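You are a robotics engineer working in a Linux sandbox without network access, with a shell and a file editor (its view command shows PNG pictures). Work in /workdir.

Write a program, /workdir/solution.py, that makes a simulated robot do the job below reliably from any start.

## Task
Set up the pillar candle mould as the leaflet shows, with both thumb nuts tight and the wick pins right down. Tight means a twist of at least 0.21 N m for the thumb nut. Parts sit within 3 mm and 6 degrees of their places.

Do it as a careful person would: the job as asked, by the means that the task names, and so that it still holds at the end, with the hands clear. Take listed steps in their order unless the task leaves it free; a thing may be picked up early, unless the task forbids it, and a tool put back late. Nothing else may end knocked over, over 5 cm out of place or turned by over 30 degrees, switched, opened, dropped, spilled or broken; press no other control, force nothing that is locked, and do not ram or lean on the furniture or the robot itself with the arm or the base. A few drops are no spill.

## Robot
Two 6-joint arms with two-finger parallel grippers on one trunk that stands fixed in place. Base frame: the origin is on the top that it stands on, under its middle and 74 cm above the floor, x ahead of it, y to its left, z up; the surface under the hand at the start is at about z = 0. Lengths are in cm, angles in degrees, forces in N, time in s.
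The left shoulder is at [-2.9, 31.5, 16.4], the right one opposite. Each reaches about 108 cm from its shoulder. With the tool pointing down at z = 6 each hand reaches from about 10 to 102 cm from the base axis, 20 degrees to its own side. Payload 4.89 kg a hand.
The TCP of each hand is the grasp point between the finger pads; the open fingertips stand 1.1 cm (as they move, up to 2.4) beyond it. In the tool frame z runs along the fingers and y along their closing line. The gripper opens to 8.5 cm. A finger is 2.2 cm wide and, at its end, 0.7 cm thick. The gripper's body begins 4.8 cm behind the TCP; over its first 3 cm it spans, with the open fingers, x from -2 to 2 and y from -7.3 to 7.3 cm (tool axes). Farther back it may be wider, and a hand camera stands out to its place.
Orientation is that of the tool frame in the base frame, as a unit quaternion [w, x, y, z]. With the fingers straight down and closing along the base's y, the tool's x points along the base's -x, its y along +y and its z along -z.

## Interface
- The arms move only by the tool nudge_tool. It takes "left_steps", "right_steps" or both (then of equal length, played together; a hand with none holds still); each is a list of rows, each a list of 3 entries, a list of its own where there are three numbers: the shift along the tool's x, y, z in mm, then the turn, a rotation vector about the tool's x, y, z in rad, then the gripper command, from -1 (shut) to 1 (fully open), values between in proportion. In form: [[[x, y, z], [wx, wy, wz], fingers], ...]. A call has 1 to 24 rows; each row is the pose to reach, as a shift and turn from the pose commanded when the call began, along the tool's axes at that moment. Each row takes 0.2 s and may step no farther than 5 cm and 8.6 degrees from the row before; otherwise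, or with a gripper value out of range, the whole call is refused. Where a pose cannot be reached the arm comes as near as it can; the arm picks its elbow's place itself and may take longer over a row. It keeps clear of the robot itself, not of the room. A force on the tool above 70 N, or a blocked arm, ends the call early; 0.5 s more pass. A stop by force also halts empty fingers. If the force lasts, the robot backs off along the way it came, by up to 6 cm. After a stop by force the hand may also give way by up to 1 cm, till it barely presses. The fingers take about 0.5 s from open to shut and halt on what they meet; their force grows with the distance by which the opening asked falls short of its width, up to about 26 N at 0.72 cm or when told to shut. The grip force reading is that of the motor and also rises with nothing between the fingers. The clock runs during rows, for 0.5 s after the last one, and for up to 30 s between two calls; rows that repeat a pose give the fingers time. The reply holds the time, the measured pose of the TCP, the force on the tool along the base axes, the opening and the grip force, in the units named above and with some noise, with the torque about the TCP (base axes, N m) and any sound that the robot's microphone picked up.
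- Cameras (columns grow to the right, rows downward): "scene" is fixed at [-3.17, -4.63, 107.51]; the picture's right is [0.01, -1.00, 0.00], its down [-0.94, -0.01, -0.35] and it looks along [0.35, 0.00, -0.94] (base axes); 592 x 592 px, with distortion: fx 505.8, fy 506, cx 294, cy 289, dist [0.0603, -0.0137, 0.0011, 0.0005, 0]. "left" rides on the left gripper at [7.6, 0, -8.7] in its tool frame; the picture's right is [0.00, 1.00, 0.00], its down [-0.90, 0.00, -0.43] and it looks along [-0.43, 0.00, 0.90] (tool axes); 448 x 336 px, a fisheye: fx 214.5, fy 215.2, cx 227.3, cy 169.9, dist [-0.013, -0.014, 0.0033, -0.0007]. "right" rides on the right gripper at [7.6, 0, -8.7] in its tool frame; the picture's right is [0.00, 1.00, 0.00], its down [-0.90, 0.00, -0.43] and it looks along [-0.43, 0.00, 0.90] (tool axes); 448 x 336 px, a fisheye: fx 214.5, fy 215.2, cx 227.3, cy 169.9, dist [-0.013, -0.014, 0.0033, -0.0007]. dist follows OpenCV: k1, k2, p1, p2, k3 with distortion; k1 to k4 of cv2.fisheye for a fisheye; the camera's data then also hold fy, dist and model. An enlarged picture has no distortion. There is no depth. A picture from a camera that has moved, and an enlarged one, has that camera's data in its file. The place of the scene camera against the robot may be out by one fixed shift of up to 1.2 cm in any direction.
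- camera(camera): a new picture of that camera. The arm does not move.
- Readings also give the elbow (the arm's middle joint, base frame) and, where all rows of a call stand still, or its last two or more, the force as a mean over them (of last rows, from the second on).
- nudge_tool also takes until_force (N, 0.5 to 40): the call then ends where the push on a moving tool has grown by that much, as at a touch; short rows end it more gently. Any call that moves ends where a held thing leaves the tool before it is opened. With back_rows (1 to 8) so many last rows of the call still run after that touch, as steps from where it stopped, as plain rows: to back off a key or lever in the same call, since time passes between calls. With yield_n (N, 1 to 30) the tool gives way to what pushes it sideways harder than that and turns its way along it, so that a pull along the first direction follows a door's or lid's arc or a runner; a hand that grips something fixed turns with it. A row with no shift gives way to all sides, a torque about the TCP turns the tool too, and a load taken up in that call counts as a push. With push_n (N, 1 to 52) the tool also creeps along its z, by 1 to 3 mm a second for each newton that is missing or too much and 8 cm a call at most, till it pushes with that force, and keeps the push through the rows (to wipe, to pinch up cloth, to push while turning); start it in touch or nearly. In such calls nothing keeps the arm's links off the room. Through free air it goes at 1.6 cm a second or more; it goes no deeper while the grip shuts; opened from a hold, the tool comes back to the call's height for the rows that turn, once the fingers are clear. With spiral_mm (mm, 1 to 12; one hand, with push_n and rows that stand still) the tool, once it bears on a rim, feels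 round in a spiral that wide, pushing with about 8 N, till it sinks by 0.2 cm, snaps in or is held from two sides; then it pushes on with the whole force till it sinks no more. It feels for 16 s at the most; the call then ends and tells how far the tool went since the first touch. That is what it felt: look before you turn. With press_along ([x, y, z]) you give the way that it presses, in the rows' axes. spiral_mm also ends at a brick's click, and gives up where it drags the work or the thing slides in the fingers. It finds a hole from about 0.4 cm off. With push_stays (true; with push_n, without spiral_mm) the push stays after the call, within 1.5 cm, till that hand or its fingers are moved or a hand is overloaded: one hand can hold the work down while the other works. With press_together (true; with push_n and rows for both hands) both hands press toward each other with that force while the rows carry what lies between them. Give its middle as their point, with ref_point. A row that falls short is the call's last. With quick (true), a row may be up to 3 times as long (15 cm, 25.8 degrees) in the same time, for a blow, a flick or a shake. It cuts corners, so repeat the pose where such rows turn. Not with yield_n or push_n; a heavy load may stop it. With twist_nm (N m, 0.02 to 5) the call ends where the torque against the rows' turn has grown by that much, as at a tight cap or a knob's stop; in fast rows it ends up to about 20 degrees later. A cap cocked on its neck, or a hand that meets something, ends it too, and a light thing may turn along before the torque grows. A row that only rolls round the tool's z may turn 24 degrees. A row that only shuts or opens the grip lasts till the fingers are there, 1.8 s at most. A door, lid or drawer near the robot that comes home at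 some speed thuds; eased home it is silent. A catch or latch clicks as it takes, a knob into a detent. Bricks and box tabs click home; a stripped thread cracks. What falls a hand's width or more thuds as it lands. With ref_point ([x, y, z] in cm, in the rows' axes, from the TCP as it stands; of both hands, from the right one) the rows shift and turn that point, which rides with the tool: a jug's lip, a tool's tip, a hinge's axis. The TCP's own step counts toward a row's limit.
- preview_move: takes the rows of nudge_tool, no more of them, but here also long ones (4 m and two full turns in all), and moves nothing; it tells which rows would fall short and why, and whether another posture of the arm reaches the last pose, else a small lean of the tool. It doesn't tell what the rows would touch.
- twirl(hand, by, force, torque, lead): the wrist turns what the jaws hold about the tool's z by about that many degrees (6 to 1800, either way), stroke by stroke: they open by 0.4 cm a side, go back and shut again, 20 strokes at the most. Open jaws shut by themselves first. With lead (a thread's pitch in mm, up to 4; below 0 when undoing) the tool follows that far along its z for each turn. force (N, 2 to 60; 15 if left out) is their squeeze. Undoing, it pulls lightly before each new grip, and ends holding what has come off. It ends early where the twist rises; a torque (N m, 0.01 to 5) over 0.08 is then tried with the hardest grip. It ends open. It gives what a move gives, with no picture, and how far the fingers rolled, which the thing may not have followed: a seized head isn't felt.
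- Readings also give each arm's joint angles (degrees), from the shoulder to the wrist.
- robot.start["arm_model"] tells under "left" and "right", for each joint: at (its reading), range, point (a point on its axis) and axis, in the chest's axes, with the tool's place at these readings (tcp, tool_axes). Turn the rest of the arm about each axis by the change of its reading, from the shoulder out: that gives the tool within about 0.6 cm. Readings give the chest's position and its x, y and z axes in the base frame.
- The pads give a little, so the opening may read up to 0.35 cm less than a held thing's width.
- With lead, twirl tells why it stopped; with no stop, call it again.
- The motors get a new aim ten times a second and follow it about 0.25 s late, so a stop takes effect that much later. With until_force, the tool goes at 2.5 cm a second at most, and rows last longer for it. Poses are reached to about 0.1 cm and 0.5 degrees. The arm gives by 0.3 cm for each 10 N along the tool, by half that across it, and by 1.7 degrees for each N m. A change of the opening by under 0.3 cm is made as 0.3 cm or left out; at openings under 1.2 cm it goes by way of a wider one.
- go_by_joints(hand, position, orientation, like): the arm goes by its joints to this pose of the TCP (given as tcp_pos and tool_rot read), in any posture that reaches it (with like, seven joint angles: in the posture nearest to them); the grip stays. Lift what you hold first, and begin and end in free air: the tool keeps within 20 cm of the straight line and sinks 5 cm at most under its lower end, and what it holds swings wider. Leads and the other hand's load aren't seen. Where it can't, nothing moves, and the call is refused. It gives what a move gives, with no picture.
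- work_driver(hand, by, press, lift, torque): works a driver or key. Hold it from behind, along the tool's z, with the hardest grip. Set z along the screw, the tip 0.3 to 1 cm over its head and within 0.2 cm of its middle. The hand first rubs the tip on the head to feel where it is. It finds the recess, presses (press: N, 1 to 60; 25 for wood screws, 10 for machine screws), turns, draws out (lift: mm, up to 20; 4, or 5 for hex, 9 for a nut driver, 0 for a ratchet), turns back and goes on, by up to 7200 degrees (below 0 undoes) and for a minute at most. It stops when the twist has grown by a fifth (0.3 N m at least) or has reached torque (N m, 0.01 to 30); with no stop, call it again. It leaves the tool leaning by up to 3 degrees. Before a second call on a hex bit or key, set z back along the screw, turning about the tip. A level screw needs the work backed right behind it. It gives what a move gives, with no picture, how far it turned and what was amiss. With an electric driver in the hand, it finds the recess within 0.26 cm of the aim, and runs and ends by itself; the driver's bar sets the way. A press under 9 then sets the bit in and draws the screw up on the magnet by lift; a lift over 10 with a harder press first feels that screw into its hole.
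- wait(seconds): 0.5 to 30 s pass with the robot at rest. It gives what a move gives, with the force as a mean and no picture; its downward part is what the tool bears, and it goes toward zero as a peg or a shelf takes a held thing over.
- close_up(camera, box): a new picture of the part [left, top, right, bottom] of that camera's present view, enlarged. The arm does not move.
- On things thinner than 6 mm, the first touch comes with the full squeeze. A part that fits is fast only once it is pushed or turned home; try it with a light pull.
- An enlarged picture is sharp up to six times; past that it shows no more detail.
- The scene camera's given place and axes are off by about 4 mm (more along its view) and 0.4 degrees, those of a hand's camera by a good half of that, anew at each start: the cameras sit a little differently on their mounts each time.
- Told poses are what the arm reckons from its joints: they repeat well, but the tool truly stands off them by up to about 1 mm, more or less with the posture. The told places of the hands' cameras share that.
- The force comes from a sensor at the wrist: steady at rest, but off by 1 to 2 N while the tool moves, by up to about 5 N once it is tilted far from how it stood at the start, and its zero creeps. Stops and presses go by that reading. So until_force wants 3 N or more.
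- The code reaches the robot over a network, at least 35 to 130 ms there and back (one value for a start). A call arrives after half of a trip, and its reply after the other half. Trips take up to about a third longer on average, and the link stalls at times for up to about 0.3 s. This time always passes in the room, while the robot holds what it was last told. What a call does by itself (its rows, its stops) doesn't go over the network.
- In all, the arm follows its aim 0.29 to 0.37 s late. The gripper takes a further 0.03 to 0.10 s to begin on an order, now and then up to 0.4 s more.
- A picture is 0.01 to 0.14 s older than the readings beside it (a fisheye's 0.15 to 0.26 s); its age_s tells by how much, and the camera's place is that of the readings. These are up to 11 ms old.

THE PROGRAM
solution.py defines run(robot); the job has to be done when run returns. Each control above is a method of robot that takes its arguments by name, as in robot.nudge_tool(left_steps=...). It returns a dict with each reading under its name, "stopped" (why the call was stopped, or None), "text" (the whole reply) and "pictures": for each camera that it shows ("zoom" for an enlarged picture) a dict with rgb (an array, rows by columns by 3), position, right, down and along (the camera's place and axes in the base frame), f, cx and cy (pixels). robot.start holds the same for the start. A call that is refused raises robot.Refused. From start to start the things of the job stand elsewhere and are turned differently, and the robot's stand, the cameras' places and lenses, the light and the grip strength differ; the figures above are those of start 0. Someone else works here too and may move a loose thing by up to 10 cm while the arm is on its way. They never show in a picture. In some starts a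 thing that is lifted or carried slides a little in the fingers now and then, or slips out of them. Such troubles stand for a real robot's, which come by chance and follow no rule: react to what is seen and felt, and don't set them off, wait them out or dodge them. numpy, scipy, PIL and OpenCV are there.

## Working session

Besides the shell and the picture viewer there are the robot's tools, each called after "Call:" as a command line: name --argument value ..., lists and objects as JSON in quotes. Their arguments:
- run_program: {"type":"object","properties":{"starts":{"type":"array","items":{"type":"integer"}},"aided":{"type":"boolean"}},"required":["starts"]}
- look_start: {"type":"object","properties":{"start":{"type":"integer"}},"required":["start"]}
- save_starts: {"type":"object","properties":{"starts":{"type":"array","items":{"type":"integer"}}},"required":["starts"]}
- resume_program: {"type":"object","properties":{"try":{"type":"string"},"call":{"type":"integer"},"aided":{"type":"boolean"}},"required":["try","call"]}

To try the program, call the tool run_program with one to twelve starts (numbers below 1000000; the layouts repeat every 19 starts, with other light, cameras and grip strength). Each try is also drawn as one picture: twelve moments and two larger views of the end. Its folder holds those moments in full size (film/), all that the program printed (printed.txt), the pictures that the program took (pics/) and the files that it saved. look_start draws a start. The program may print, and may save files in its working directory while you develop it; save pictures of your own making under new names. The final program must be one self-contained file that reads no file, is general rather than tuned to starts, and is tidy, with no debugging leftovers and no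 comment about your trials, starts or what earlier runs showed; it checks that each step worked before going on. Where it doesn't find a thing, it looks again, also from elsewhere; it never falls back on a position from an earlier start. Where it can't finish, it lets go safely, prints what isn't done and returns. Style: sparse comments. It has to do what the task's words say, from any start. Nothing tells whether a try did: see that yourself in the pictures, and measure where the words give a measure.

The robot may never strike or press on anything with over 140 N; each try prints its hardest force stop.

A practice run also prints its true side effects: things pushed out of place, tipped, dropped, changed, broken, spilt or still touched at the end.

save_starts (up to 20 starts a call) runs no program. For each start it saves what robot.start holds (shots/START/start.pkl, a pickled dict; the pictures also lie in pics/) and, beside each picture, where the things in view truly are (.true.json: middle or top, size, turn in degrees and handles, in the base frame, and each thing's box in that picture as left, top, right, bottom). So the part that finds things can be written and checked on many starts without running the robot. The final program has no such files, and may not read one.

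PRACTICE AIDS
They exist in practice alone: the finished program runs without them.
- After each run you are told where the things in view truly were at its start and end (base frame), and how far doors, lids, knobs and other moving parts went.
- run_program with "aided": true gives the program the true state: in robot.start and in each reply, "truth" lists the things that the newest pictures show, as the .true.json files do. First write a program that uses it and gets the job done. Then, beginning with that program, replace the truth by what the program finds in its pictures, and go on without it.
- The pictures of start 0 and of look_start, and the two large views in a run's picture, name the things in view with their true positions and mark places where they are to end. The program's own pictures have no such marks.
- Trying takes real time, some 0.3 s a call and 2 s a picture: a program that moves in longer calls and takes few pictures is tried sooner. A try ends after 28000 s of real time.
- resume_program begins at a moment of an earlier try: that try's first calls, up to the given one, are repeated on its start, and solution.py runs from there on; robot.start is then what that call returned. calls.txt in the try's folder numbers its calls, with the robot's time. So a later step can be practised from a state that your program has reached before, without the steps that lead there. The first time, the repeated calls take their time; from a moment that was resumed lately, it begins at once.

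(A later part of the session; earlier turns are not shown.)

```bash
cd /workdir; cat dev/p3*.py dev/p4*.py
```

```text
# ---------------------------------------------------------------- pictures

class View:
    """A picture, its camera, and the solids (pose, hull) known to block its sight."""

    def __init__(self, picture, mount, blinds=()):
        self.picture, self.mount, self.blinds = picture, mount, list(blinds)
        axes = np.c_[picture["right"], picture["down"], picture["along"]]
        self.told = pose(picture["position"], Rotation.from_matrix(axes).as_matrix())
        self.rgb = np.asarray(picture["rgb"])
        self.f = picture["f"]
        self.tone = np.log(cv2.GaussianBlur(self.rgb.astype(np.float32), (0, 0), 0.8) + 25)

    @property
    def camera(self):
        return self.told @ self.mount

    def lens(self, q):
        return lens(self.picture, q)

    def project(self, points):
        return self.lens(apply(inv(self.camera), points))

    def inside(self, uv, margin=4):
        h, w = self.rgb.shape[:2]
        return ((uv > margin) & (uv < [w - 1 - margin, h - 1 - margin])).all(axis=-1)

    def clear(self, points, blinds=()):
        """Which of these points are in the picture with nothing known in front."""
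        ok = self.inside(self.project(points))
        for T, hull in [*self.blinds, *blinds]:
            if ok.any():
                back = inv(T)
                ok[ok] = ~hull.hides(apply(back, points[ok]), apply(back, self.camera[:3, 3]), 0.04)
        return ok

    def edges(self, uv, normal, reach, keep=6):
        """Offsets and strengths of the best edges along each normal."""
        s = np.arange(-reach - 2, reach + 3, dtype=np.float32)
        lines = []
        for side in (-2.0, 0.0, 2.0):
            at = uv + side * normal[:, ::-1] * [1, -1]
            grid = (at[:, None] + s[None, :, None] * normal[:, None]).astype(np.float32)
            lines.append(cv2.remap(self.tone, grid, None, cv2.INTER_LINEAR,
                                   borderMode=cv2.BORDER_REPLICATE))
        mean = sum(lines) / 3
        g = norm(mean[:, 2:] - mean[:, :-2], axis=2) / 2
        cross = norm(lines[2] - lines[0], axis=2)[:, 2:-2] / 4
        a, b, c = g[:, :-2], g[:, 1:-1], g[:, 2:]
        sharp = np.clip(b - 1.5 * cross, 0, None)
        strength = np.where((b > a) & (b >= c), sharp ** 2 / (sharp ** 2 + EDGE ** 2), 0)
        offset = s[2:-2] + np.clip(0.5 * (a - c) / (a - 2 * b + c - 1e-9), -0.5, 0.5)
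        best = np.argsort(-strength, axis=1)[:, :keep]
        return np.take_along_axis(offset, best, 1), np.take_along_axis(strength, best, 1)


EDGE = 0.025


def lens(picture, q):
    """Pixels of points given in the camera's frame."""
    if picture.get("model") == "fisheye":
        r = np.hypot(q[..., 0], q[..., 1]) + 1e-9
        t = np.arctan2(r, q[..., 2]).clip(0, 1.5)
        k = picture["dist"]
        scale = t * (1 + k[0] * t ** 2 + k[1] * t ** 4 + k[2] * t ** 6 + k[3] * t ** 8) / r
    else:
        scale = 1 / np.maximum(q[..., 2], 1e-3)
    focal = [picture["f"], picture.get("fy", picture["f"])]
    return q[..., :2] * scale[..., None] * focal + [picture["cx"], picture["cy"]]


def stitch(tiles, f=520.0):
    """One wide picture from enlarged ones that were taken from the same place."""
    spans = np.array([[-t["cx"], -t["cy"], t["rgb"].shape[1] - t["cx"], t["rgb"].shape[0] - t["cy"]]
                      for t in tiles]) / np.array([[t["f"]] for t in tiles])
    low, high = spans[:, :2].min(0).clip(-1.15), spans[:, 2:].max(0).clip(None, 1.15)
    size = tuple(int(n) for n in (high - low) * f)
    cx, cy = -low * f
    total, cover = np.zeros((size[1], size[0], 3), np.float32), np.zeros(size[::-1], np.float32)
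    for t in tiles:
        k = f / t["f"]
        M = np.array([[k, 0, cx - k * t["cx"]], [0, k, cy - k * t["cy"]]])
        ramps = [np.minimum(np.arange(n), np.arange(n)[::-1]).clip(0, 40) for n in t["rgb"].shape[:2]]
        weight = cv2.warpAffine(np.outer(*ramps).astype(np.float32), M, size)
        total += weight[..., None] * cv2.warpAffine(np.asarray(t["rgb"], np.float32), M, size,
                                                    borderMode=cv2.BORDER_REPLICATE)
        cover += weight
    rgb = (total / (cover[..., None] + 1e-6)).round().astype(np.uint8)
    return dict(tiles[len(tiles) // 2], rgb=rgb, f=f, cx=cx, cy=cy, valid=cover > 0)


def trace(shape, T, view, reach, blinds=()):
    """Look for the edges of a shape at pose T: per sample, how its pixel moves across the edge
    with the shape's pose and with the camera's mount, and the edges that lie near."""
    camera = view.camera
    rows = shape.seen(apply(inv(T), camera[:3, 3]))
    rows = rows[view.clear(apply(T, rows[:, :3]), blinds)]
    if len(rows) < 4:
        return None
    world = apply(T, rows[:, :3])
    q = apply(inv(camera), world)
    uv = view.lens(q)
    slope = np.stack([(view.lens(q + 0.01 * e) - uv) / 0.01 for e in (X, Y, Z)], axis=2)
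    tangent = np.einsum("nij,nj->ni", slope, rows[:, 3:6] @ (camera[:3, :3].T @ T[:3, :3]).T)
    scale = view.f / norm(q, axis=1)
    normal = unit(tangent[:, ::-1] * [1, -1])
    pull = np.einsum("ni,nij->nj", normal, slope)
    outward = pull @ camera[:3, :3].T
    pixels = int(np.clip(reach * np.median(scale), 3, 45))
    offset, strength = view.edges(uv, normal, pixels)
    return dict(rows=rows, uv=uv, normal=normal, offset=offset, strength=strength, pixels=pixels,
                weight=rows[:, 13] * np.minimum(1, norm(tangent, axis=1) / scale),
                by_pose=np.c_[outward, np.cross(world - T[:3, 3], outward)],
                by_mount=-np.c_[pull, np.cross(q, pull)])


def agreement(miss, strength, width=1.2):
    return (strength * np.exp(-0.5 * (miss / width) ** 2)).max(axis=-1)


def settle(J, traces, spread, moved, chains=24):
    """The step that best lays the samples on edges, under a prior of this spread.
    Several chains start from different guesses, as parallel edges give false optima."""
    offset, strength, weight = stack(traces, "offset", "strength", "weight")
    width, lean = np.mean([t["pixels"] for t in traces]), moved / spread
    J = (J * spread).astype(np.float32)
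    offset, strength = offset.astype(np.float32), strength.astype(np.float32)
    d = np.random.default_rng(0).normal(size=(chains, len(spread))) * width / 1.5
    d /= np.maximum(np.sqrt((J ** 2).mean(0)), width / 1.5) * np.sqrt(len(spread) / 3)
    d[:2] = 0
    first = np.full(chains, max(1.5, width / 4))
    first[0] = max(1.5, width / 2)
    trust = 60 / max(weight.sum(), 60)
    for k in np.linspace(1, 0, 12):
        sigma = (first ** k * 0.9 ** (1 - k)).astype(np.float32)[:, None, None]
        miss = offset - (d.astype(np.float32) @ J.T)[:, :, None]
        near = strength * np.exp(-0.5 * (miss / sigma) ** 2)
        near /= near.sum(2, keepdims=True) + 0.1
        w = near.sum(2) * weight * trust / sigma[:, 0] ** 2
        b = ((near * offset).sum(2) * weight * trust / sigma[:, 0] ** 2) @ J - lean
        A = (w[:, None] * J.T) @ J + np.eye(len(spread))
        d = np.linalg.solve(A, b[:, :, None])[:, :, 0]
    gain = agreement(offset - (d @ J.T)[:, :, None], strength) @ weight * trust
    return d[np.argmax(gain - 0.25 * ((d + lean) ** 2).sum(1))] * spread


def stack(traces, *keys):
    return [np.concatenate([t[k] for t in traces]) for k in keys]


def fit(shape, T, views, spread, reaches=(0.6, 0.25, 0.1), blinds=(), axes=np.eye(3), pivot=None):
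    """Fit a shape's pose to the edges in these views. spread is the doubt of the guess T: three
    shifts along the given axes and three turns about them at the pivot. Gives the pose and a score."""
    spread = np.maximum(np.r_[spread[:3], np.radians(spread[3:])], 1e-5)
    frame, moved = np.kron(np.eye(2), axes), np.zeros(6)
    if pivot is not None:
        frame[:3, 3:] = np.cross(axes.T, T[:3, 3] - pivot).T
    for reach in reaches:
        traces = [t for t in (trace(shape, T, v, reach, blinds) for v in views) if t]
        if not traces:
            return T, 0.0
        d = settle(stack(traces, "by_pose")[0] @ frame, traces, spread, moved)
        T, moved = about(T, twist(frame @ d)), moved + d
    return T, score(shape, T, views, blinds)


def fit_mount(shape, T, views, blinds):
    """Fit a shape that stands on the table together with the mount that these views share."""
    spread = np.r_[0.5, 0.5, 0.03, np.radians([0.1, 0.1, 1.5]), 0.3, 0.3, 0.3, np.radians([0.3] * 3)]
    mount, moved = views[0].mount, np.zeros(12)
    for reach in (0.8, 0.5, 0.25, 0.1, 0.1):
        traces = [t for t in (trace(shape, T, v, reach, blinds) for v in views) if t]
        if not traces:
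            break
        d = settle(np.hstack(stack(traces, "by_pose", "by_mount")), traces, spread, moved)
        T, mount, moved = about(T, twist(d[:6])), mount @ twist(d[6:]), moved + d
        for view in views:
            view.mount = mount
    return T, mount, min(score(shape, T, [v], blinds) for v in views)


def evidence(shape, T, view, blinds):
    """How much edge a pose explains, less what it expects in vain."""
    t = trace(shape, T, view, 0, blinds)
    return (agreement(t["offset"], t["strength"]) - 0.4) @ t["weight"] if t else 0.0


def score(shape, T, views, blinds=(), slack=0.0):
    """The share of the shape's visible edges that the pictures bear out.
    Each picture may be off by slack pixels."""
    traces = [t for t in (trace(shape, T, v, 0, blinds) for v in views) if t]
    shifts = np.unique(slack * np.mgrid[-1:1.1:0.5, -1:1.1:0.5].reshape(2, -1).T, axis=0)
    borne = [max(agreement(t["offset"] - (t["normal"] @ s)[:, None], t["strength"]) @ t["weight"] for s in shifts)
             for t in traces]
    return float(sum(borne) / (sum(t["weight"].sum() for t in traces) + 3))


# ---------------------------------------------------------------- the things

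CIRCLE = polygon(ROUND)
MOULDS = [("round", ROUND, 2.5, 6.6), ("hexagonal", 6, 2.3, 0.0), ("square", 4, 2.2, -6.6)]
COLOURS = {"round": (214, 15, 0.42, False), "hexagonal": (25, 8, 0.52, False), "square": (127, 28, 0.27, False)}
STUDS = (-11.6, 11.6)
BOARD, PLATE, RECESS, FLANGE, TUBE, BAR, NUT, PIN, STUD = 1.4, 1.6, 0.4, 0.5, 8.5, 0.8, 1.6, 11.2, 12.4
SHANK = 9.47    # the length of a pin under its head
RIM = PLATE - RECESS + FLANGE + TUBE


class Thing:
    """A thing of known shape. Its origin is the middle of its foot, and z its upright axis."""

    def __init__(self, name, shape, fold, margin=0.25, more=(), width=None, low=None, flips=False,
                 tilts=(), floors=(0, BOARD), colour=None, flat=False, distant=None):
        self.name, self.shape, self.fold, self.flips = name, shape, fold, flips
        self.distant = distant or shape     # how it looks from afar
        self.solids = [(h, margin) for h in shape.hulls] + list(more)      # with the room to leave
        self.bounds = Hull(np.vstack([h.points for h, _ in self.solids]))
        self.width = width      # across the grip
        self.low = low          # the height on it that the fingertips come down to
        self.tilts = tilts      # how it may lie when it doesn't stand
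        self.floors = floors    # heights that it may rest on
        self.colour = colour    # hue, its tolerance, least saturation, whether it glares
        self.flat = flat        # other things may lie on it
        self.twins = [turn(Z, 360 * k / fold) for k in range(fold)]
        self.flip = shift(z=2 * self.bounds.centre[2]) @ turn(Y, 180)
        if flips:
            self.twins += [self.flip @ S for S in self.twins]
        self.pose = None
        self.last = None        # where it was when it went missing
        self.seat = None        # its pose on the base, once it is there
        self.refuted = []       # poses that a closer look didn't bear out

    @property
    def middle(self):
        return apply(self.pose, self.bounds.centre)

    @property
    def kind(self):
        return self.name.split()[-1]

    @property
    def corners(self):
        return self.bounds.centre + self.bounds.half * list(product((-1, 1), repeat=3))

    def lose(self, refuted=False):
        self.refuted += [self.pose] * refuted
        self.last, self.pose, self.seat = self.middle, None, None

    def resting(self, T, floor):
        """T lowered or raised till the thing touches this height."""
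        return shift(z=floor - apply(T, self.bounds.points)[:, 2].min()) @ T

    def level(self, T):
        """T put exactly flat if it is nearly so, else None."""
        axes = [Z, -Z]
        if 90 in self.tilts and self.kind != "nut":
            axes += [T[2, :3] * [1, 1, 0]] if self.fold == ROUND else [S[:3, 1] for S in self.twins]
        up = min(axes, key=lambda a: angle(a, T[2, :3]))
        if np.radians(angle(up, T[2, :3])) * 2 * self.bounds.half.max() > 0.65:
            return None
        centre = pose(self.bounds.centre)
        T = about(T @ centre, align(T[:3, :3] @ up, Z)) @ inv(centre)
        P = min((self.resting(T, floor) for floor in self.floors), key=lambda P: abs(P[2, 3] - T[2, 3]))
        return P if abs(P[2, 3] - T[2, 3]) < 0.45 else T

    def twin(self, T, like):
        """Of the poses that look the same as T, the one that is turned most like the other."""
        return max((T @ S for S in self.twins), key=lambda P: np.trace(P[:3, :3].T @ like[:3, :3]))

    def alike(self, A, B, distance, degrees):
        """Whether two poses of it are the same within these bounds."""
        off = norm(apply(A, self.bounds.centre) - apply(B, self.bounds.centre))
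        return off < distance and apart(self.twin(A, B), B)[1] < degrees + 5 * (self.fold == ROUND)


def make_base():
    outline = oblong(26.86, 8.88, 0.7)
    shape = Shape(0.3).loft(outline, [(0.07, 0, 0.5), (0.07, PLATE - 0.07, 0.5), (0, PLATE, 1)])
    plate = Hull(shape.hulls.pop().points * [1, 1, 0.92])
    for _, sides, r, x in MOULDS:
        profile = [(r + 0.145, PLATE, 1), (r + 0.045, PLATE - 0.1, 1), (r + 0.045, PLATE - RECESS, 1)]
        shape.loft(polygon(sides), profile, (x, 0), (Z, Z), solid=False)
    for x in STUDS:
        shape.loft(CIRCLE, [(0.28, PLATE + 0.6, 0), (0.28, STUD - 0.3, 0), (0.2, STUD, 1)], (x, 0))
    return Thing("mould base", shape, 1, 0.3, [(plate, 0.05)], floors=[0], flat=True)


def make_seal(name, sides, r):
    outline = polygon(sides)
    shape = Shape(0.15).loft(outline, [(r, 0, 0.5), (r, 0.42, 1)])
    shape.loft(outline, [(r - 0.24, 0.42, 0.5), (r - 0.24, 1.44, 1), (r - 0.44, 1.76, 1)], ends=(Z, Z))
    shape.hole(CIRCLE, 0.7, 1.76)
    return Thing(name + " seal", shape, sides, width=2 * r - 0.48, low=0.53,
                 tilts=(24, 180), colour=COLOURS[name])


def make_tube(name, sides, r):
    outline = polygon(sides)
    near, far = [Shape(0.21).loft(outline, [(r + blur, 0, 1), (r + blur, TUBE, 1)], sides=0.5)
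                 .hole(outline, r - 0.17 - blur, TUBE).hole(outline, r - 0.17 - blur, 0, up=-1)
                 for blur in (0, 0.06)]
    return Thing(name + " tube", near, sides, width=2 * r, low=5.4, flips=True, tilts=[90], distant=far)


def make_bar():
    shape = Shape(0.2).loft(oblong(25.6, 2.0, 0.4), [(0, 0, 0.7), (0, BAR - 0.08, 0.7), (-0.08, BAR, 1)])
    for x, wide, narrow in [(x, 0.5, 0.36) for x in STUDS] + [(m[3], 0.34, 0.2) for m in MOULDS]:
        shape.loft(CIRCLE, [(wide, BAR, 3), (narrow, BAR - 0.14, 0)], (x, 0), (Z, Z), solid=False)
    return Thing("clamp bar", shape, 2, 0.1, width=2.0, low=0.12, flips=True,
                 tilts=[90], floors=(0, BOARD, 2.6))


def make_nut():
    shape = Shape(0.1).loft(CIRCLE, [(0.8, 0, 0.5), (0.8, 0.55, 0)], sides=0)
    shape.loft(polygon(12), [(1.355, 0.55, 1), (1.355, NUT - 0.08, 1), (1.275, NUT, 1)])
    return Thing("thumb nut", shape.hole(CIRCLE, 0.375, NUT), 12, width=2.71, low=0.45,
                 tilts=(45, 90, 180), colour=(46, 11, 0.42, True))


def make_pin():
    shape = Shape(0.1).loft(CIRCLE, [(0.15, 0, 4), (0.15, SHANK, 0)], sides=0.5)
    shape.loft(CIRCLE, [(0.684, SHANK, 1), (0.684, 10.975, 1), (0.5, PIN, 1)])
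    return Thing("wick pin", shape, ROUND, width=1.4, low=9.75,
                 tilts=[87], floors=(0, 1.55), colour=(1, 11, 0.42, False))


def make_board():
    return Shape(1.0).loft(oblong(28, 24, 1.2), [(0, 0, 0.5), (0, BOARD, 1)])


def make_tube_board():
    return Thing("tube board", make_board(), 2, 0.06, floors=[0], flat=True)


def make_clamp_board():
    shape = make_board().loft(oblong(17.6, 3, 0.1), [(0, BOARD, 0), (0, 4.9, 1)], (1.9, -7.45), sides=0)
    blocks = [(box((x - 0.6, x + 0.6), (5.4, 10.6), (0, 2.55)), 0.06) for x in (-9, 9)]
    return Thing("clamp board", shape, 1, 0.1, blocks, floors=[0], flat=True)


def make_leaflet():
    shape = Shape(1.0).loft(lambda x: np.array([[x, -21], [9.65, -21], [9.65, 21], [x, 21]]),
                            [(-9.65, 0, 1), (4.3, 26.5, 1)])
    return Thing("leaflet", shape, 1, 0.6, floors=[0])


def make_basket():
    shape = Shape(1.0).loft(oblong(22, 29, 1.5), [(0, 0, 0.5), (0, 9, 1)])
    return Thing("basket", shape, 2, 0.45, [(box((-8.5, 8.5), (-12, 12), (9, 13.5)), 0.45)], floors=[0])
```

```bash
cd /workdir; cat dev/p5*.py dev/p6*.py
```

```text
# ---------------------------------------------------------------- moving

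class Mishap(Exception):
    """A step went wrong in a way that another attempt may mend."""


PICTURE = (448, 336)
BALL = unit([p for p in product((-1, 0, 1), repeat=3) if any(p)]) * 1.08


@lru_cache(maxsize=None)
def fixtures(right, left):
    """The room, with the wall and the shelf at these y."""
    return [(np.eye(4), box(*spans), margin) for *spans, margin in [
        ((-50, 150), (-150, 150), (-10, 0), 0.06),      # table
        ((69, 100), (-150, 150), (0, 150), 0.6),        # walls
        ((-50, 150), (-150, right), (0, 150), 0.6),
        ((34, 100), (left, 150), (0, 150), 0.6),        # shelf
        ((-12, 6.8), (-4, 4), (0, 12), 0.8),            # camera stand
        ((-30, 0.5), (-2, 2), (0, 150), 0.8)]]


def between(A, B, step=1.0):
    """Poses along the straight way from A to B, without A."""
    distance, degrees = apart(A, B)
    d = untwist(inv(A) @ B)
    count = int(max(distance, degrees / 3) / step) + 1
    return [A @ twist(d * k / count) for k in range(1, count + 1)]


def outline(path, count=24):
    """The few poses that trace a path best, without its first."""
    points = np.array([np.r_[T[:3, 3], 12 * T[:3, 0], 12 * T[:3, 2]] for T in path])
    keep = [0, len(path) - 1]
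    for _ in range(count - 1):
        line = np.array([np.interp(range(len(path)), keep, column[keep]) for column in points.T])
        keep = sorted({*keep, int(norm(points - line.T, axis=1).argmax())})
    return [path[k] for k in keep[1:]]


def beads(links):
    """Balls (centre, radius) that cover these links."""
    return np.vstack([np.c_[np.linspace(a, b, round(norm(b - a) / 4) + 2),
                            np.full(round(norm(b - a) / 4) + 2, r)] for a, b, r in links])


def separation(hull, frames, halves):
    """A lower bound of the distance from a hull to each box (frame, half sizes)."""
    axes, centres = frames[:, :3, :3], frames[:, :3, 3]
    reach = (np.abs(hull.normals @ axes) * halves[:, None]).sum(2)
    local = (hull.points - centres[:, None]) @ axes
    return np.maximum((centres @ hull.normals.T + hull.offsets - reach).max(1),
                      (np.maximum(local.min(1), -local.max(1)) - halves).max(1))


class Arm:
    def __init__(self, robot, side):
        self.robot, self.side = robot, side
        self.linkage = Linkage(robot.start, side)
        self.mount = np.eye(4)      # the hand camera's true pose in its told one
        self.lens = robot.start["pictures"][side]
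        self.eye = inv(self.read(robot.start).tool) @ View(self.lens, self.mount).told
        self.aloft = upright((36, 10 * self.linkage.sign, 28))
        self.opening = OPEN
        self.load = None            # the thing that is held
        self.grip = None            # its pose in the tool frame
        self.calibrated = self.parked = False

    def read(self, reply):
        w, *v = reply[self.side + "_tool_rot"]
        self.tool = pose(reply[self.side + "_tcp_pos"], Rotation.from_quat([*v, w]).as_matrix())
        self.q = np.delete(reply[self.side + "_joint angles"], 2)
        self.gap = reply[self.side + "_finger_gap"]
        self.force = np.array(reply[self.side + "_contact_force"])
        self.stopped, self.text = reply["stopped"], reply["text"]
        return self

    def take_in(self, reply):
        """Read a reply, and see that what should be in the hand still is."""
        self.read(reply)
        if self.load:
            self.load.pose = self.tool @ self.grip
            if self.gap < 0.4:
                thing, self.load = self.load, None
                thing.lose()
                raise Mishap(f"the {thing.name} is not in the hand")

    def hand(self, gap=None):
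        gap = max(self.gap, self.opening) if gap is None else gap
        return hand(round(float(np.clip(gap, 0, OPEN)), 1))

    def solids(self):
        links = self.linkage.chain(self.q)[1]
        return ([(np.eye(4), Hull(np.vstack([a + r * BALL, b + r * BALL])), 2.0) for a, b, r in links]
                + [(self.tool, h, 2.0) for h in self.hand()])

    def clearance(self, path, solids, gap=None, load=None, extra=0.0):
        """The least room that the arm, with a load (thing, grip), has along these tool poses.
        It counts in each solid's margins beyond the one that is needed: below zero is too near."""
        joints = [self.linkage.joints(T) for T in path]
        if any(q is None for q in joints):
            return -np.inf
        pieces = [(np.eye(4), h) for h in self.hand(gap)] + ([(load[1], load[0].bounds)] if load else [])
        frames = np.array(path)[:, None] @ np.array([T @ pose(h.centre) for T, h in pieces])
        halves = np.array([h.half for _, h in pieces])
        least, balls = 3.0, []
        for q, boxes in zip(joints[::-2], frames[::-2]):
            links = self.linkage.chain(q)[1]
            own = beads([links[0], (*links[1][:2], 6.5), links[2], links[4]])
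            local = (own[:, :3] - boxes[:, None, :3, 3]) @ boxes[:, :3, :3]
            room = norm(np.maximum(np.abs(local) - halves[:, None], 0), axis=2) - own[:, 3]
            least = min(least, room.min() / 1.5 - 1)
            balls.append(beads(links[1:]))
        balls = np.vstack(balls)
        frames, halves = frames.reshape(-1, 4, 4), np.tile(halves, (len(path), 1))
        for T, hull, margin in solids:
            back = inv(T)
            points = apply(back, balls[:, :3])
            near = hull.at_least(points) - balls[:, 3] < 3
            if near.any():
                room = (np.maximum(hull.distance(points[near]), hull.at_least(points[near])) - balls[near, 3]).min()
                least = min(least, room / max(margin, 0.6) - 1)
            near = hull.at_least(apply(back, frames[:, :3, 3])) - norm(halves, axis=1) < 4 * margin + extra
            if near.any():
                room = separation(hull, back @ frames[near], halves[near]).min()
                least = min(least, (room - extra) / margin - 1)
        return least

    def swings(self, A, B):
        """Two ways from A to B: on a straight line, and as the joints would go."""
        a, b = self.linkage.joints(A), self.linkage.joints(B)
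        count = int(max(apart(A, B)[0], np.abs(a - b).max() / 1.5)) + 1
        shares = np.arange(1, count + 1) / count
        curved = [self.linkage.chain(a + k * (b - a))[0] for k in shares]
        return [pose(A[:3, 3] + k * (B - A)[:3, 3], T[:3, :3]) for k, T in zip(shares, curved)], curved

    def steps(self, rows):
        """These poses as the robot takes them."""
        fingers, steps, last = float(np.clip(2 * self.opening / OPEN - 1, -1, 1)), [], np.zeros(3)
        for d in [untwist(inv(self.tool) @ T) for T in rows]:
            last = min(d[3:], d[3:] - 2 * np.pi * unit(d[3:]), key=lambda w: norm(w - last))
            steps.append([(d[:3] * 10).tolist(), last.tolist(), fingers])
        return {self.side + "_steps": steps}

    def manages(self, path):
        """Whether the robot reckons that the arm can follow this path from where it is."""
        try:
            return "short" not in self.robot.preview_move(**self.steps(outline([self.tool, *path])))["text"]
        except self.robot.Refused:
            return True

    def play(self, rows, **options):
        """Send the tool through these poses, one to a row."""
        for i in range(0, len(rows), 24):
            self.take_in(self.robot.nudge_tool(**self.steps(rows[i:i + 24]), **options))
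            if self.stopped:
                break
        return self.stopped

    def follow(self, path, pace=3.5):
        """Go along a fine path, starting and ending gently."""
        rows, last, stride = [], self.tool, 1.0
        for i, T in enumerate(path):
            ahead = apart(last, path[i + 1]) if i + 1 < len(path) else (np.inf, 0)
            if max(ahead[0], ahead[1] / 2) > min(stride, pace, 1 + 0.5 * (len(path) - i)):
                rows.append(T)
                last, stride = T, stride + 1.0
        if self.play(rows):
            raise Mishap(f"the {self.side} arm {self.stopped}")

    def go(self, T, pace=3.5):
        self.follow(between(self.tool, T), pace)

    def feel(self, T, force=6.0, step=0.25):
        """Go slowly toward T; tells whether something was touched."""
        return bool(self.play(between(self.tool, T, step), until_force=force))

    def press(self, direction, force, rows=6, **options):
        along = (self.tool[:3, :3].T @ direction).tolist()
        self.play([self.tool] * rows, push_n=force, press_along=along, **options)

    def fingers(self, opening):
        self.opening = min(opening, OPEN)
        self.play([self.tool] * 2)

    def rest(self):
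        self.take_in(self.robot.wait(seconds=0.5))

    def tiles(self, low, high, size):
        """One view of this part of the picture, made of enlarged squares."""
        spots = [np.linspace(a, b - size, int(np.ceil((b - a - size) / (0.86 * size))) + 1) if b - a > size
                 else [np.clip((a + b - size) / 2, 0, n - size)] for a, b, n in zip(low, high, PICTURE)]
        boxes = [[int(x), int(y), int(x) + size, int(y) + size] for y in spots[1] for x in spots[0]]
        zooms = [self.robot.close_up(camera=self.side, box=b)["pictures"]["zoom"] for b in boxes]
        zooms = [dict(z, cx=z["cx"] - 0.5, cy=z["cy"] - 0.5) for z in zooms]
        return View(stitch(zooms) if len(zooms) > 1 else zooms[0], self.mount,
                    [(self.tool, h) for h in self.hand(self.gap)[:-2]])

    def panorama(self):
        self.rest()
        view = self.tiles((58, 6), (396, 286), 126)
        view.blinds += [(T, hull) for T, hull, _ in self.solids()[:3]]
        if self.load:
            view.blinds += [(self.load.pose, hull) for hull in self.load.shape.hulls]
        return view

    def look(self, thing, T, border=0.8):
        """An enlarged view of a thing that is expected at pose T."""
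        corners = thing.corners + border * np.sign(thing.corners - thing.bounds.centre)
        points = np.vstack([np.linspace(a, b, 5) for a, b in product(corners, corners)])
        uv = lens(self.lens, apply(inv(self.tool @ self.eye @ self.mount) @ T, points))
        low, high = [end.clip((20, 0), (428, 290)) for end in (uv.min(0), uv.max(0))]
        return self.tiles(low, high, int(np.clip(max(high - low) + 1, 80, 170)))


# ---------------------------------------------------------------- finding

class Sketch:
    """A wide view boiled down to where edges of each direction, and each hue, are near."""

    SHRINK, WAYS = 2, 12

    def __init__(self, view):
        self.view = view
        gx, gy = [cv2.Sobel(view.tone, -1, *d, scale=1 / 8) for d in ((1, 0), (0, 1))]
        way = (gx * gx - gy * gy).sum(2) + 2j * (gx * gy).sum(2)
        way = cv2.GaussianBlur(np.dstack([way.real, way.imag]), (0, 0), 1.5)
        size, way = norm(way, axis=2), np.arctan2(way[..., 1], way[..., 0])
        strength = size / (size + (0.8 * EDGE) ** 2)
        height, width = size.shape
        uv = np.mgrid[:height:8, :width:8][::-1].reshape(2, -1).T
        rays = np.c_[(uv - [view.picture["cx"], view.picture["cy"]]) / view.f, np.ones(len(uv))]
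        free = view.clear(apply(view.camera, 25 * rays)).reshape(-1, len(range(0, width, 8)))
        free = cv2.erode(free.astype(np.uint8), np.ones((3, 3)))
        self.free = self.small(np.kron(free, np.ones((8, 8)))[:height, :width] * view.picture.get("valid", 1))
        layers = []
        for k in range(self.WAYS):
            layer = strength * np.maximum(np.cos(way - 2 * np.pi * k / self.WAYS), 0) ** 2
            layer = cv2.dilate(self.small(layer), cv2.getStructuringElement(cv2.MORPH_ELLIPSE, (5, 5)))
            layers.append(cv2.GaussianBlur(layer, (0, 0), 1.2))
        busy = cv2.blur(np.mean(layers, axis=0), (15, 15))
        self.layers = ((np.array(layers) - busy) * self.free).astype(np.float16)
        self.hsv = cv2.cvtColor(self.small(view.rgb / 255), cv2.COLOR_RGB2HSV)

    def small(self, image):
        return cv2.resize(image.astype(np.float32), None, fx=1 / self.SHRINK, fy=1 / self.SHRINK,
                          interpolation=cv2.INTER_AREA)

    def cells(self, points):
        uv = self.view.project(points) / self.SHRINK + 0.25
        return (uv[..., 1].clip(0, self.free.shape[0] - 1).astype(int),
                uv[..., 0].clip(0, self.free.shape[1] - 1).astype(int))

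    def tinted(self, colour):
        hue, tolerance, saturation, shiny = colour
        off = np.abs((self.hsv[..., 0] - hue + 180) % 360 - 180)
        mask = (off < tolerance) & (self.hsv[..., 1] > saturation) & (self.hsv[..., 2] > 0.15)
        if shiny:
            mask |= (self.hsv[..., 2] > 0.95) & (self.hsv[..., 1] < saturation)
        mask = cv2.morphologyEx(mask.astype(np.float32), cv2.MORPH_OPEN, np.ones((2, 2)))
        return cv2.dilate(mask, np.ones((7, 7))) * self.free

    def support(self, shape, T, offsets, count=48):
        """For the shape at T shifted by each small offset: the edges found, and the share in sight."""
        rows = shape.seen(apply(inv(T), self.view.camera[:3, 3]), shape.sparse)
        if not len(rows):
            return np.zeros((2, len(offsets)))
        total = np.cumsum(rows[:, 13])
        rows = rows[np.searchsorted(total, (np.arange(count) + 0.5) / count * total[-1])]
        points = apply(T, rows[:, :3])
        du, dv = (self.view.project(points + 0.01 * rows[:, 3:6] @ T[:3, :3].T) - self.view.project(points)).T
        ways = np.round(np.arctan2(du, -dv) / np.pi * self.WAYS).astype(int) % self.WAYS
        v, u = self.cells(points + offsets[:, None])
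        return np.array([self.layers[ways, v, u].mean(1, dtype=float), self.free[v, u].mean(1)])


def stances(thing, tilt):
    """Poses on the table, with the middle over the origin, that cover the ways to rest with this tilt."""
    length, _, height = thing.bounds.half
    long, lying = thing.fold == 2, abs(tilt - 90) < 10
    if tilt % 180 == 0:
        span, arm, rolls = 360 / thing.fold, max(length, 2.5), [0]
    elif lying:
        span, arm, rolls = 180 if thing.flips else 360, max(length, height, 2.5), [0]
    else:
        span, arm = 360, length if long else max(height * np.sin(np.radians(tilt)), 1.1)
        rolls = [90] if long else np.arange(0, 360 / thing.fold, 30)
    for yaw, roll in product(np.arange(0, span, 50 / arm), rolls):
        yield thing.resting(turn(Z, yaw) @ turn(X, tilt) @ turn(Z, roll) @ pose(-thing.bounds.centre), 0)


def candidates(thing, sketches, grid, tilt, count):
    """The likeliest poses of a thing that rests on one of these points."""
    masks = [s.tinted(thing.colour) for s in sketches] if thing.colour else None
    found = []
    for T in stances(thing, tilt):
        spots = grid
        if masks:
            cells = [s.cells(grid + apply(T, thing.solids[-1][0].centre)) for s in sketches]
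            hits = sum(m[c] for m, c in zip(masks, cells))
            spots = grid[hits > 0.55 * sum(s.free[c] for s, c in zip(sketches, cells))]
        blocks = np.floor(spots / [14, 14, 4]) @ [1, 100, 10000]
        for block in np.unique(blocks):
            near = spots[blocks == block]
            centre = near.mean(0)
            edges, sight = sum(s.support(thing.distant, pose(centre) @ T, near - centre) for s in sketches)
            merit = edges / (sight + 0.5)
            for _ in range(4):
                k = np.argmax(merit)
                found.append((merit[k], pose(near[k]) @ T))
                merit[norm((near - near[k]) * [1, 1, 2], axis=1) < 2.5] = -1
    chosen = []
    for merit, T in sorted(found, key=lambda f: -f[0]):
        if merit > 0.12 and len(chosen) < count and not any(thing.alike(T, P, 1.2, 14) for P in chosen):
            chosen.append(T)
    return chosen


def sight(thing, T, view, blinds):
    """The share of a thing at pose T that is in plain view."""
    return view.clear(apply(T, thing.shape.sparse[::5, :3]), blinds).mean()


def refine(thing, T, views, blinds):
    """Fit a rough pose to the wide views that show it best; gives the score and the pose."""
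    def worth(view):
        return sight(thing, T, view, blinds) / norm(view.camera[:3, 3] - T[:3, 3])

    views, shape = sorted(views, key=worth)[-3:], thing.distant
    spread = (0.5, 0.5, 0.5, 7, 7, 8) if thing.width else (0.5, 0.5, 0.1, 0.1, 0.1, 3)
    T, quality = fit(shape, T, views, spread, (0.8, 0.4, 0.15), blinds)
    if quality > 0.3:
        T, quality = fit(shape, T, views, spread, (0.4, 0.15), blinds)
    flat = thing.level(T)
    if flat is not None and quality > 0.3:
        T, quality = fit(shape, flat, views, (0.3, 0.3, 0.1, 0, 0, 4), (0.25, 0.15), blinds)
    seen = sum(sight(thing, T, view, blinds) for view in views)
    return score(shape, T, views, blinds, slack=1.5) * min(1, 0.4 + 0.4 * seen), T


def footings(thing, area, others, fallen):
    """Points in the area (x0, x1, y0, y1) that a thing may rest on."""
    plan = np.mgrid[area[0]:area[1]:0.6, area[2]:area[3]:0.6, :1].reshape(3, -1).T
    grid = [plan + floor * Z for floor in thing.floors]
    for T, hull in [(t.pose, hull) for t in others for hull in t.shape.hulls if fallen]:
        top = apply(T, hull.points)[:, 2].max()
        if BOARD + 0.5 < top < STUD + 0.5:
            over = hull.distance(apply(inv(T), plan + apply(T, hull.centre)[2] * Z)) < 1.0
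            grid.append(plan[over] + top * Z)
    grid = np.vstack(grid)
    for T, hull in [(t.pose, hull) for t in others for hull in t.shape.hulls if not t.flat]:
        grid = grid[hull.distance(apply(inv(T), grid + 1.2 * Z)) > 0.4]
    return grid


def spot(thing, sketches, area, others, count=1, fallen=False):
    """Likely (score, pose) for so many things of this sort; one that has fallen may lean any way."""
    grid = footings(thing, area, others, fallen)
    views = [s.view for s in sketches]
    blinds = [(t.pose, h) for t in others for h in t.shape.hulls if not t.flat]
    odd = [t for t in (8, 16, 24, 36, 50, 68, 110, 155) if t < 90 or not thing.flips] if fallen else []
    found = []
    for tilt in dict.fromkeys((0, *thing.tilts, *odd)):
        handicap = 0.12 if tilt > 100 else 0.02 if tilt else 0
        for T in candidates(thing, sketches, grid, tilt, count + (2 if thing.colour else 6)):
            quality, T = refine(thing, T, views, blinds)
            found.append((quality - handicap, T))
        if count == 1 and any(quality > 0.62 for quality, _ in found):
            break
    return found
```

```bash
cd /workdir; cat dev/p7*.py
```

```text
# ---------------------------------------------------------------- the bench

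TABLE = (6, 58, -66, 66)
AREAS = {"mould base": (16, 48, -22, 26), "leaflet": (48, 70, -18, 18), "basket": (48, 72, 26, 58),
         "tube board": (22, 46, 10, 50), "clamp board": (22, 46, -48, -6),
         "left": (8, 56, 0, 64), "right": (8, 56, -64, 10)}
# All but the last on the left keep that arm's shoulder from sweeping over the table.
LOOKOUTS = {"left": [(38, 2, 0), (36, 13, 90), (30, 14, 135), (48, 11, 60), (38, 32, 0), (32, 40, 140)],
            "right": [(38, -28, 0), (32, -16, -90), (30, -30, -140), (36, -2, 0), (40, -42, -60)]}
PARKS = {"left": [(50, 34, 36), (42, 34, 36), (42, 26, 40)], "right": [(32, -42, 34), (34, -36, 34), (36, -29, 36)]}
SURE = 0.42     # the score from which a thing counts as found
THERE = 0.29    # the score from which it counts as still there
SAG = 3.5       # room to leave under what is carried


class Bench:
    """What stands where, and the ways to move and look among it."""

    def __init__(self, robot):
        self.robot = robot
        self.arms = self.left, self.right = Arm(robot, "left"), Arm(robot, "right")
        self.arm = self.left        # the one at work
        balls = beads([link for arm in self.arms for link in arm.linkage.chain(arm.q)[1]])
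        self.span = [min(balls[:, 1] - balls[:, 3]) - 1.5, max(56, *(balls[:, 1] + balls[:, 3] + 1.5))]
        self.base, self.bar = make_base(), make_bar()
        self.seals = [make_seal(*m[:3]) for m in MOULDS]
        self.tubes = [make_tube(*m[:3]) for m in MOULDS]
        self.nuts = [make_nut() for _ in STUDS]
        self.pins = [make_pin() for _ in MOULDS]
        self.parts = [*self.seals, *self.tubes, self.bar, *self.nuts, *self.pins]
        self.boards = [make_tube_board(), make_clamp_board()]
        self.props = [make_leaflet(), make_basket(), *self.boards]

    @property
    def idle(self):
        return self.right if self.arm is self.left else self.left

    def known(self, *but):
        return [t for t in (self.base, *self.parts, *self.props)
                if t.pose is not None and t not in (*but, self.arm.load)
                and (t.seat is None or self.base.pose is not None)]

    def loose(self, *but):
        return [t for t in self.known(*but) if t.width and t.seat is None]

    def blinds(self, *but):
        held = [self.arm.load] if self.arm.load not in (None, *but) else []
        return [(t.pose, h) for t in self.known(*but) + held for h, _ in t.solids]

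    def solids(self, *but):
        """What not to touch. The room is as wide as the arms stood at first, or as the boards tell."""
        things = [(t.pose, h, margin if t.seat is None else 0.05)
                  for t in self.known(*but) for h, margin in t.solids]
        middles = [t.pose[1, 3] + y for t, y in zip(self.boards, (-29, 29)) if t.pose is not None]
        ends = self.span + ([max(middles) - 65, min(middles) + 67] if middles else [])
        return fixtures(round(min(ends)), round(max(ends))) + things + self.idle.solids()

    def gaps(self, points, *but):
        """How far each point is from the nearest known thing."""
        return np.min([h.distance(apply(inv(t.pose), points)) for t in self.known(*but) for h, _ in t.solids]
                      + [np.full(len(points), np.inf)], axis=0)

    def put_at(self, thing, T):
        """Note a thing's pose; what is seated goes with the base."""
        thing.pose = T
        if thing is self.base:
            for t in self.parts:
                if t.seat is not None:
                    t.pose = T @ t.seat

    def route(self, A, B, load=None, slack=0.0):
        """A free way between two tool poses with a load (thing, grip), as low as may be."""
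        arm, solids = self.arm, self.solids(load and load[0])

        def room(path, extra=0.0):
            return arm.clearance(path, solids, load and load[0].width, load, extra)

        def rise(T, level, detour):
            outward, inward = unit([(T[:3, 3] - arm.linkage.shoulder) * [1, 1, 0], [36 - T[0, 3], -T[1, 3], 0]])
            need = min(-slack, room([T]) - 0.1)
            for step in [0 * Z] + [k * way for k in (6, 12, 20) for way in (-T[:3, 2], outward, inward)]:
                P = pose(step) @ T
                top = shift(z=max(0, level - P[2, 3])) @ P
                leg = [T] + between(T, P) + between(P, top) + between(top, pose(detour * inward) @ top)
                if room(leg[-1:]) >= 0 and room(leg) >= need:
                    return leg

        if room([B]) < -0.5 or arm.linkage.joints(A) is None:
            return None
        for lift, detour in [(k, 0) for k in (0, 2, 4, 7, 10, 14, 19, 25)] + [(10, 14), (19, 14)]:
            up, down = [rise(T, min(A[2, 3], B[2, 3]) + lift, detour) for T in (A, B)]
            if up and down:
                extra, sag = (0.8, SAG if load else 0) if lift < 19 else (0.2, 0)
                for across in arm.swings(up[-1], down[-1]):
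                    if room(across, extra) >= 0 and (not sag or room([shift(z=-sag) @ T for T in across]) >= -1):
                        return up + across + down[::-1]
        return None

    def travel(self, *choices):
        """Go to the first of these poses that there is a way to; tells whether there was."""
        arm = self.arm
        load = arm.load and (arm.load, arm.grip)
        for slack, via, B in product((0, 0.45), (False, True), choices):
            legs = [self.route(arm.aloft if via else arm.tool, B, load, slack)]
            if via and legs[0]:
                legs.insert(0, self.route(arm.tool, arm.aloft, load, slack))
            if all(legs) and (slack or arm.manages(sum(legs, []))):
                arm.parked = False
                for leg in legs:
                    arm.follow(leg, 2.5 if load else 4.0)
                return True
        return False

    def reach(self, *choices):
        if not self.travel(*choices):
            raise Mishap(f"no free way for the {self.arm.side} arm")

    def park(self):
        if not self.arm.parked:
            self.arm.opening = OPEN
            self.reach(*[upright(at) for at in PARKS[self.arm.side]])
            self.arm.parked = True

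    def use(self, arm):
        """Make room for this arm to work."""
        self.arm = self.right if arm is self.left else self.left
        self.park()
        self.arm = arm
        if not arm.calibrated and self.base.pose is not None:
            self.calibrate()

    def calibrate(self):
        """Find how the hand camera sits, from views of the base with the wrist rolled."""
        arm, base, views = self.arm, self.base, []
        at = np.r_[base.pose[:2, 3].clip((24, -12), (38, 10)), 24]
        for yaw in (0, 100, -100):
            self.reach(upright(at, yaw * arm.linkage.sign))
            arm.rest()
            views.append(arm.look(base, base.pose))
        T, mount, quality = fit_mount(base.shape, base.resting(base.pose, 0), views, self.blinds(base))
        if quality < 0.35:
            base.lose(refuted=True)
            raise Mishap("the base isn't where it was")
        self.put_at(base, T)
        arm.mount, arm.calibrated = mount, True

    def watch(self, thing, spread, reaches=(0.6, 0.25, 0.1), axes=np.eye(3)):
        """Look at a thing where it is expected; gives its pose and the score of the fit."""
        view = self.arm.look(thing, thing.pose, reaches[0] + 0.2)
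        return fit(thing.shape, thing.pose, [view], spread, reaches, self.blinds(thing), axes)

    def update(self, thing, doubt=0.4):
        """Take a closer look at a thing that rests somewhere."""
        flat = thing.level(thing.pose)
        spin = 12 * doubt if thing.bounds.half.max() < 8 else 3 * doubt
        if flat is not None:
            self.put_at(thing, flat)
            spin *= thing.fold != ROUND or abs(flat[2, 2]) < 0.5
            T, quality = self.watch(thing, (doubt, doubt, 0.12, 0.1, 0.1, spin))
        else:
            spread = (doubt, doubt, doubt, spin, spin, spin * (thing.fold < 12))
            T, quality = self.watch(thing, spread, axes=thing.pose[:3, :3])
        if quality < THERE:
            thing.lose(refuted=True)
            raise Mishap(f"the {thing.name} isn't where it was")
        self.put_at(thing, T)

    def review(self, thing):
        """See that the things round this one haven't been moved."""
        view = self.arm.panorama()
        near = [t for t in self.loose(thing) if norm(t.middle - thing.middle) < 20]
        gone = [t for t in near if sight(t, t.pose, view, self.blinds(t)) > 0.7 and
                fit(t.shape, t.pose, [view], (0.3, 0.3, 0.2, 2, 2, 3), (0.5, 0.2), self.blinds(t))[1] < 0.27]
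        for t in gone:
            t.lose(refuted=True)
        if gone:
            raise Mishap(f"the {gone[0].name} isn't where it was")

    def glance(self, lookouts, height=33):
        """Wide views from those of these (x, y, yaw) that the arm can get to."""
        if not self.arm.load:
            self.arm.opening = OPEN
        return [Sketch(self.arm.panorama()) for x, y, yaw in lookouts
                if self.travel(upright((x, y, height), yaw))]

    def doubt(self, thing, T):
        """What speaks against a pose: it is afloat or sunk in something, or was found wrong before."""
        points = apply(T, thing.shape.sparse[:, :3])
        gap = min(points[:, 2].min(), self.gaps(points).min())
        racked = thing in self.pins and T[2, 2] > 0.9
        misfit = 0 if racked or not thing.width else max(0, abs(gap) - 0.35)
        return 0.6 * misfit + 0.1 * sum(thing.alike(T, P, 1.0, 15) for P in thing.refuted)

    def identify(self, things, sketches, area=None, fallen=False):
        """Give these things the poses that the views bear out best, each to one thing only.
        Gives those of them that want a closer look."""
        finds, unsure = [], []
        for name in dict.fromkeys(t.name for t in things if t.pose is None and sketches):
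            same = [t for t in things if t.name == name and t.pose is None]
            where = area or AREAS.get(name, AREAS[self.arm.side])
            spots = spot(same[0], sketches, where, self.known(), len(same), fallen)
            finds += [(quality - self.doubt(t, T), T, t) for quality, T in spots for t in same]
        for quality, T, thing in sorted(finds, key=lambda f: -f[0]):
            middle = apply(T, thing.bounds.centre)
            taken = thing.width and any(h.distance(apply(inv(t.pose), middle)) < 0.3
                                        for t in self.known() if t.width for h in t.shape.hulls)
            if thing.pose is None and quality > (0.28 if thing.colour else SURE) and not taken:
                self.put_at(thing, T)
                if quality < 0.6 and not thing.colour:
                    unsure.append(thing)
        return unsure

    def above(self, point):
        """The place nearest to this point that the hand can look down from."""
        shoulder = self.arm.linkage.shoulder[:2]
        out = point[:2] - shoulder
        return np.clip(shoulder + unit(out) * max(norm(out), 29), (12, -46), (46, 52))

    def confirm(self, things):
        """Look from nearer by whether these things are there, and which way up."""
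        for thing in things:
            at, sign = (*self.above(thing.middle), 24), self.arm.linkage.sign
            if self.travel(*[upright(at, yaw * sign) for yaw in (0, 60, 120, -60)]):
                self.arm.rest()
                view, blinds = self.arm.look(thing, thing.pose, 1.5), self.blinds(thing)
                guesses = [thing.pose] + [shift(z=z) @ thing.pose @ thing.flip
                                          for z in (-0.5, 0, 0.5) if 180 in thing.tilts]
                quality, T = max((refine(thing, P, [view], blinds) for P in guesses),
                                 key=lambda f: evidence(thing.shape, f[1], view, blinds))
                if quality > 0.35:
                    thing.pose = T
                elif sight(thing, T, view, blinds) > 0.7:
                    thing.lose(refuted=True)

    def survey(self):
        """Look over this arm's side of the table."""
        arm, lookouts = self.arm, LOOKOUTS[self.arm.side]
        props, parts = (self.props[:3], self.parts[:6]) if arm is self.left else (self.props[3:], self.parts[6:])
        sketches = self.glance(lookouts[:3])
        self.identify([self.base, props[-1]], sketches)
        self.right.parked = False   # the board tells how much room that arm has
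        self.use(arm)
        for sketch in sketches:
            sketch.view.mount = arm.mount
        self.identify(props, sketches)
        if arm is self.left:
            sketches += self.glance(lookouts[3:-1])
            self.identify(props, sketches)
        self.confirm(self.identify(parts, sketches))
        if any(t.pose is None for t in (self.base, *parts)):
            self.identify([self.base, *parts], sketches + self.glance(lookouts[len(sketches):]))

    def search(self, thing):
        """Look for a thing round where it was, and then all over the table."""
        arm, sketches = self.arm, []
        if thing.last is not None:
            x, y = thing.last[:2]
            sketches = self.glance([(*self.above(thing.last), yaw * arm.linkage.sign) for yaw in (0, 120, -110)], 26)
            self.identify([thing], sketches, (max(x - 15, 6), min(x + 15, 64), y - 15, y + 15), bool(thing.width))
        for lookouts in LOOKOUTS[arm.side][:3], LOOKOUTS[arm.side][3:]:
            if thing.pose is None:
                sketches += self.glance(lookouts)
                self.identify([thing], sketches, TABLE)
        if thing.pose is not None and 180 in thing.tilts:
            self.confirm([thing])
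```

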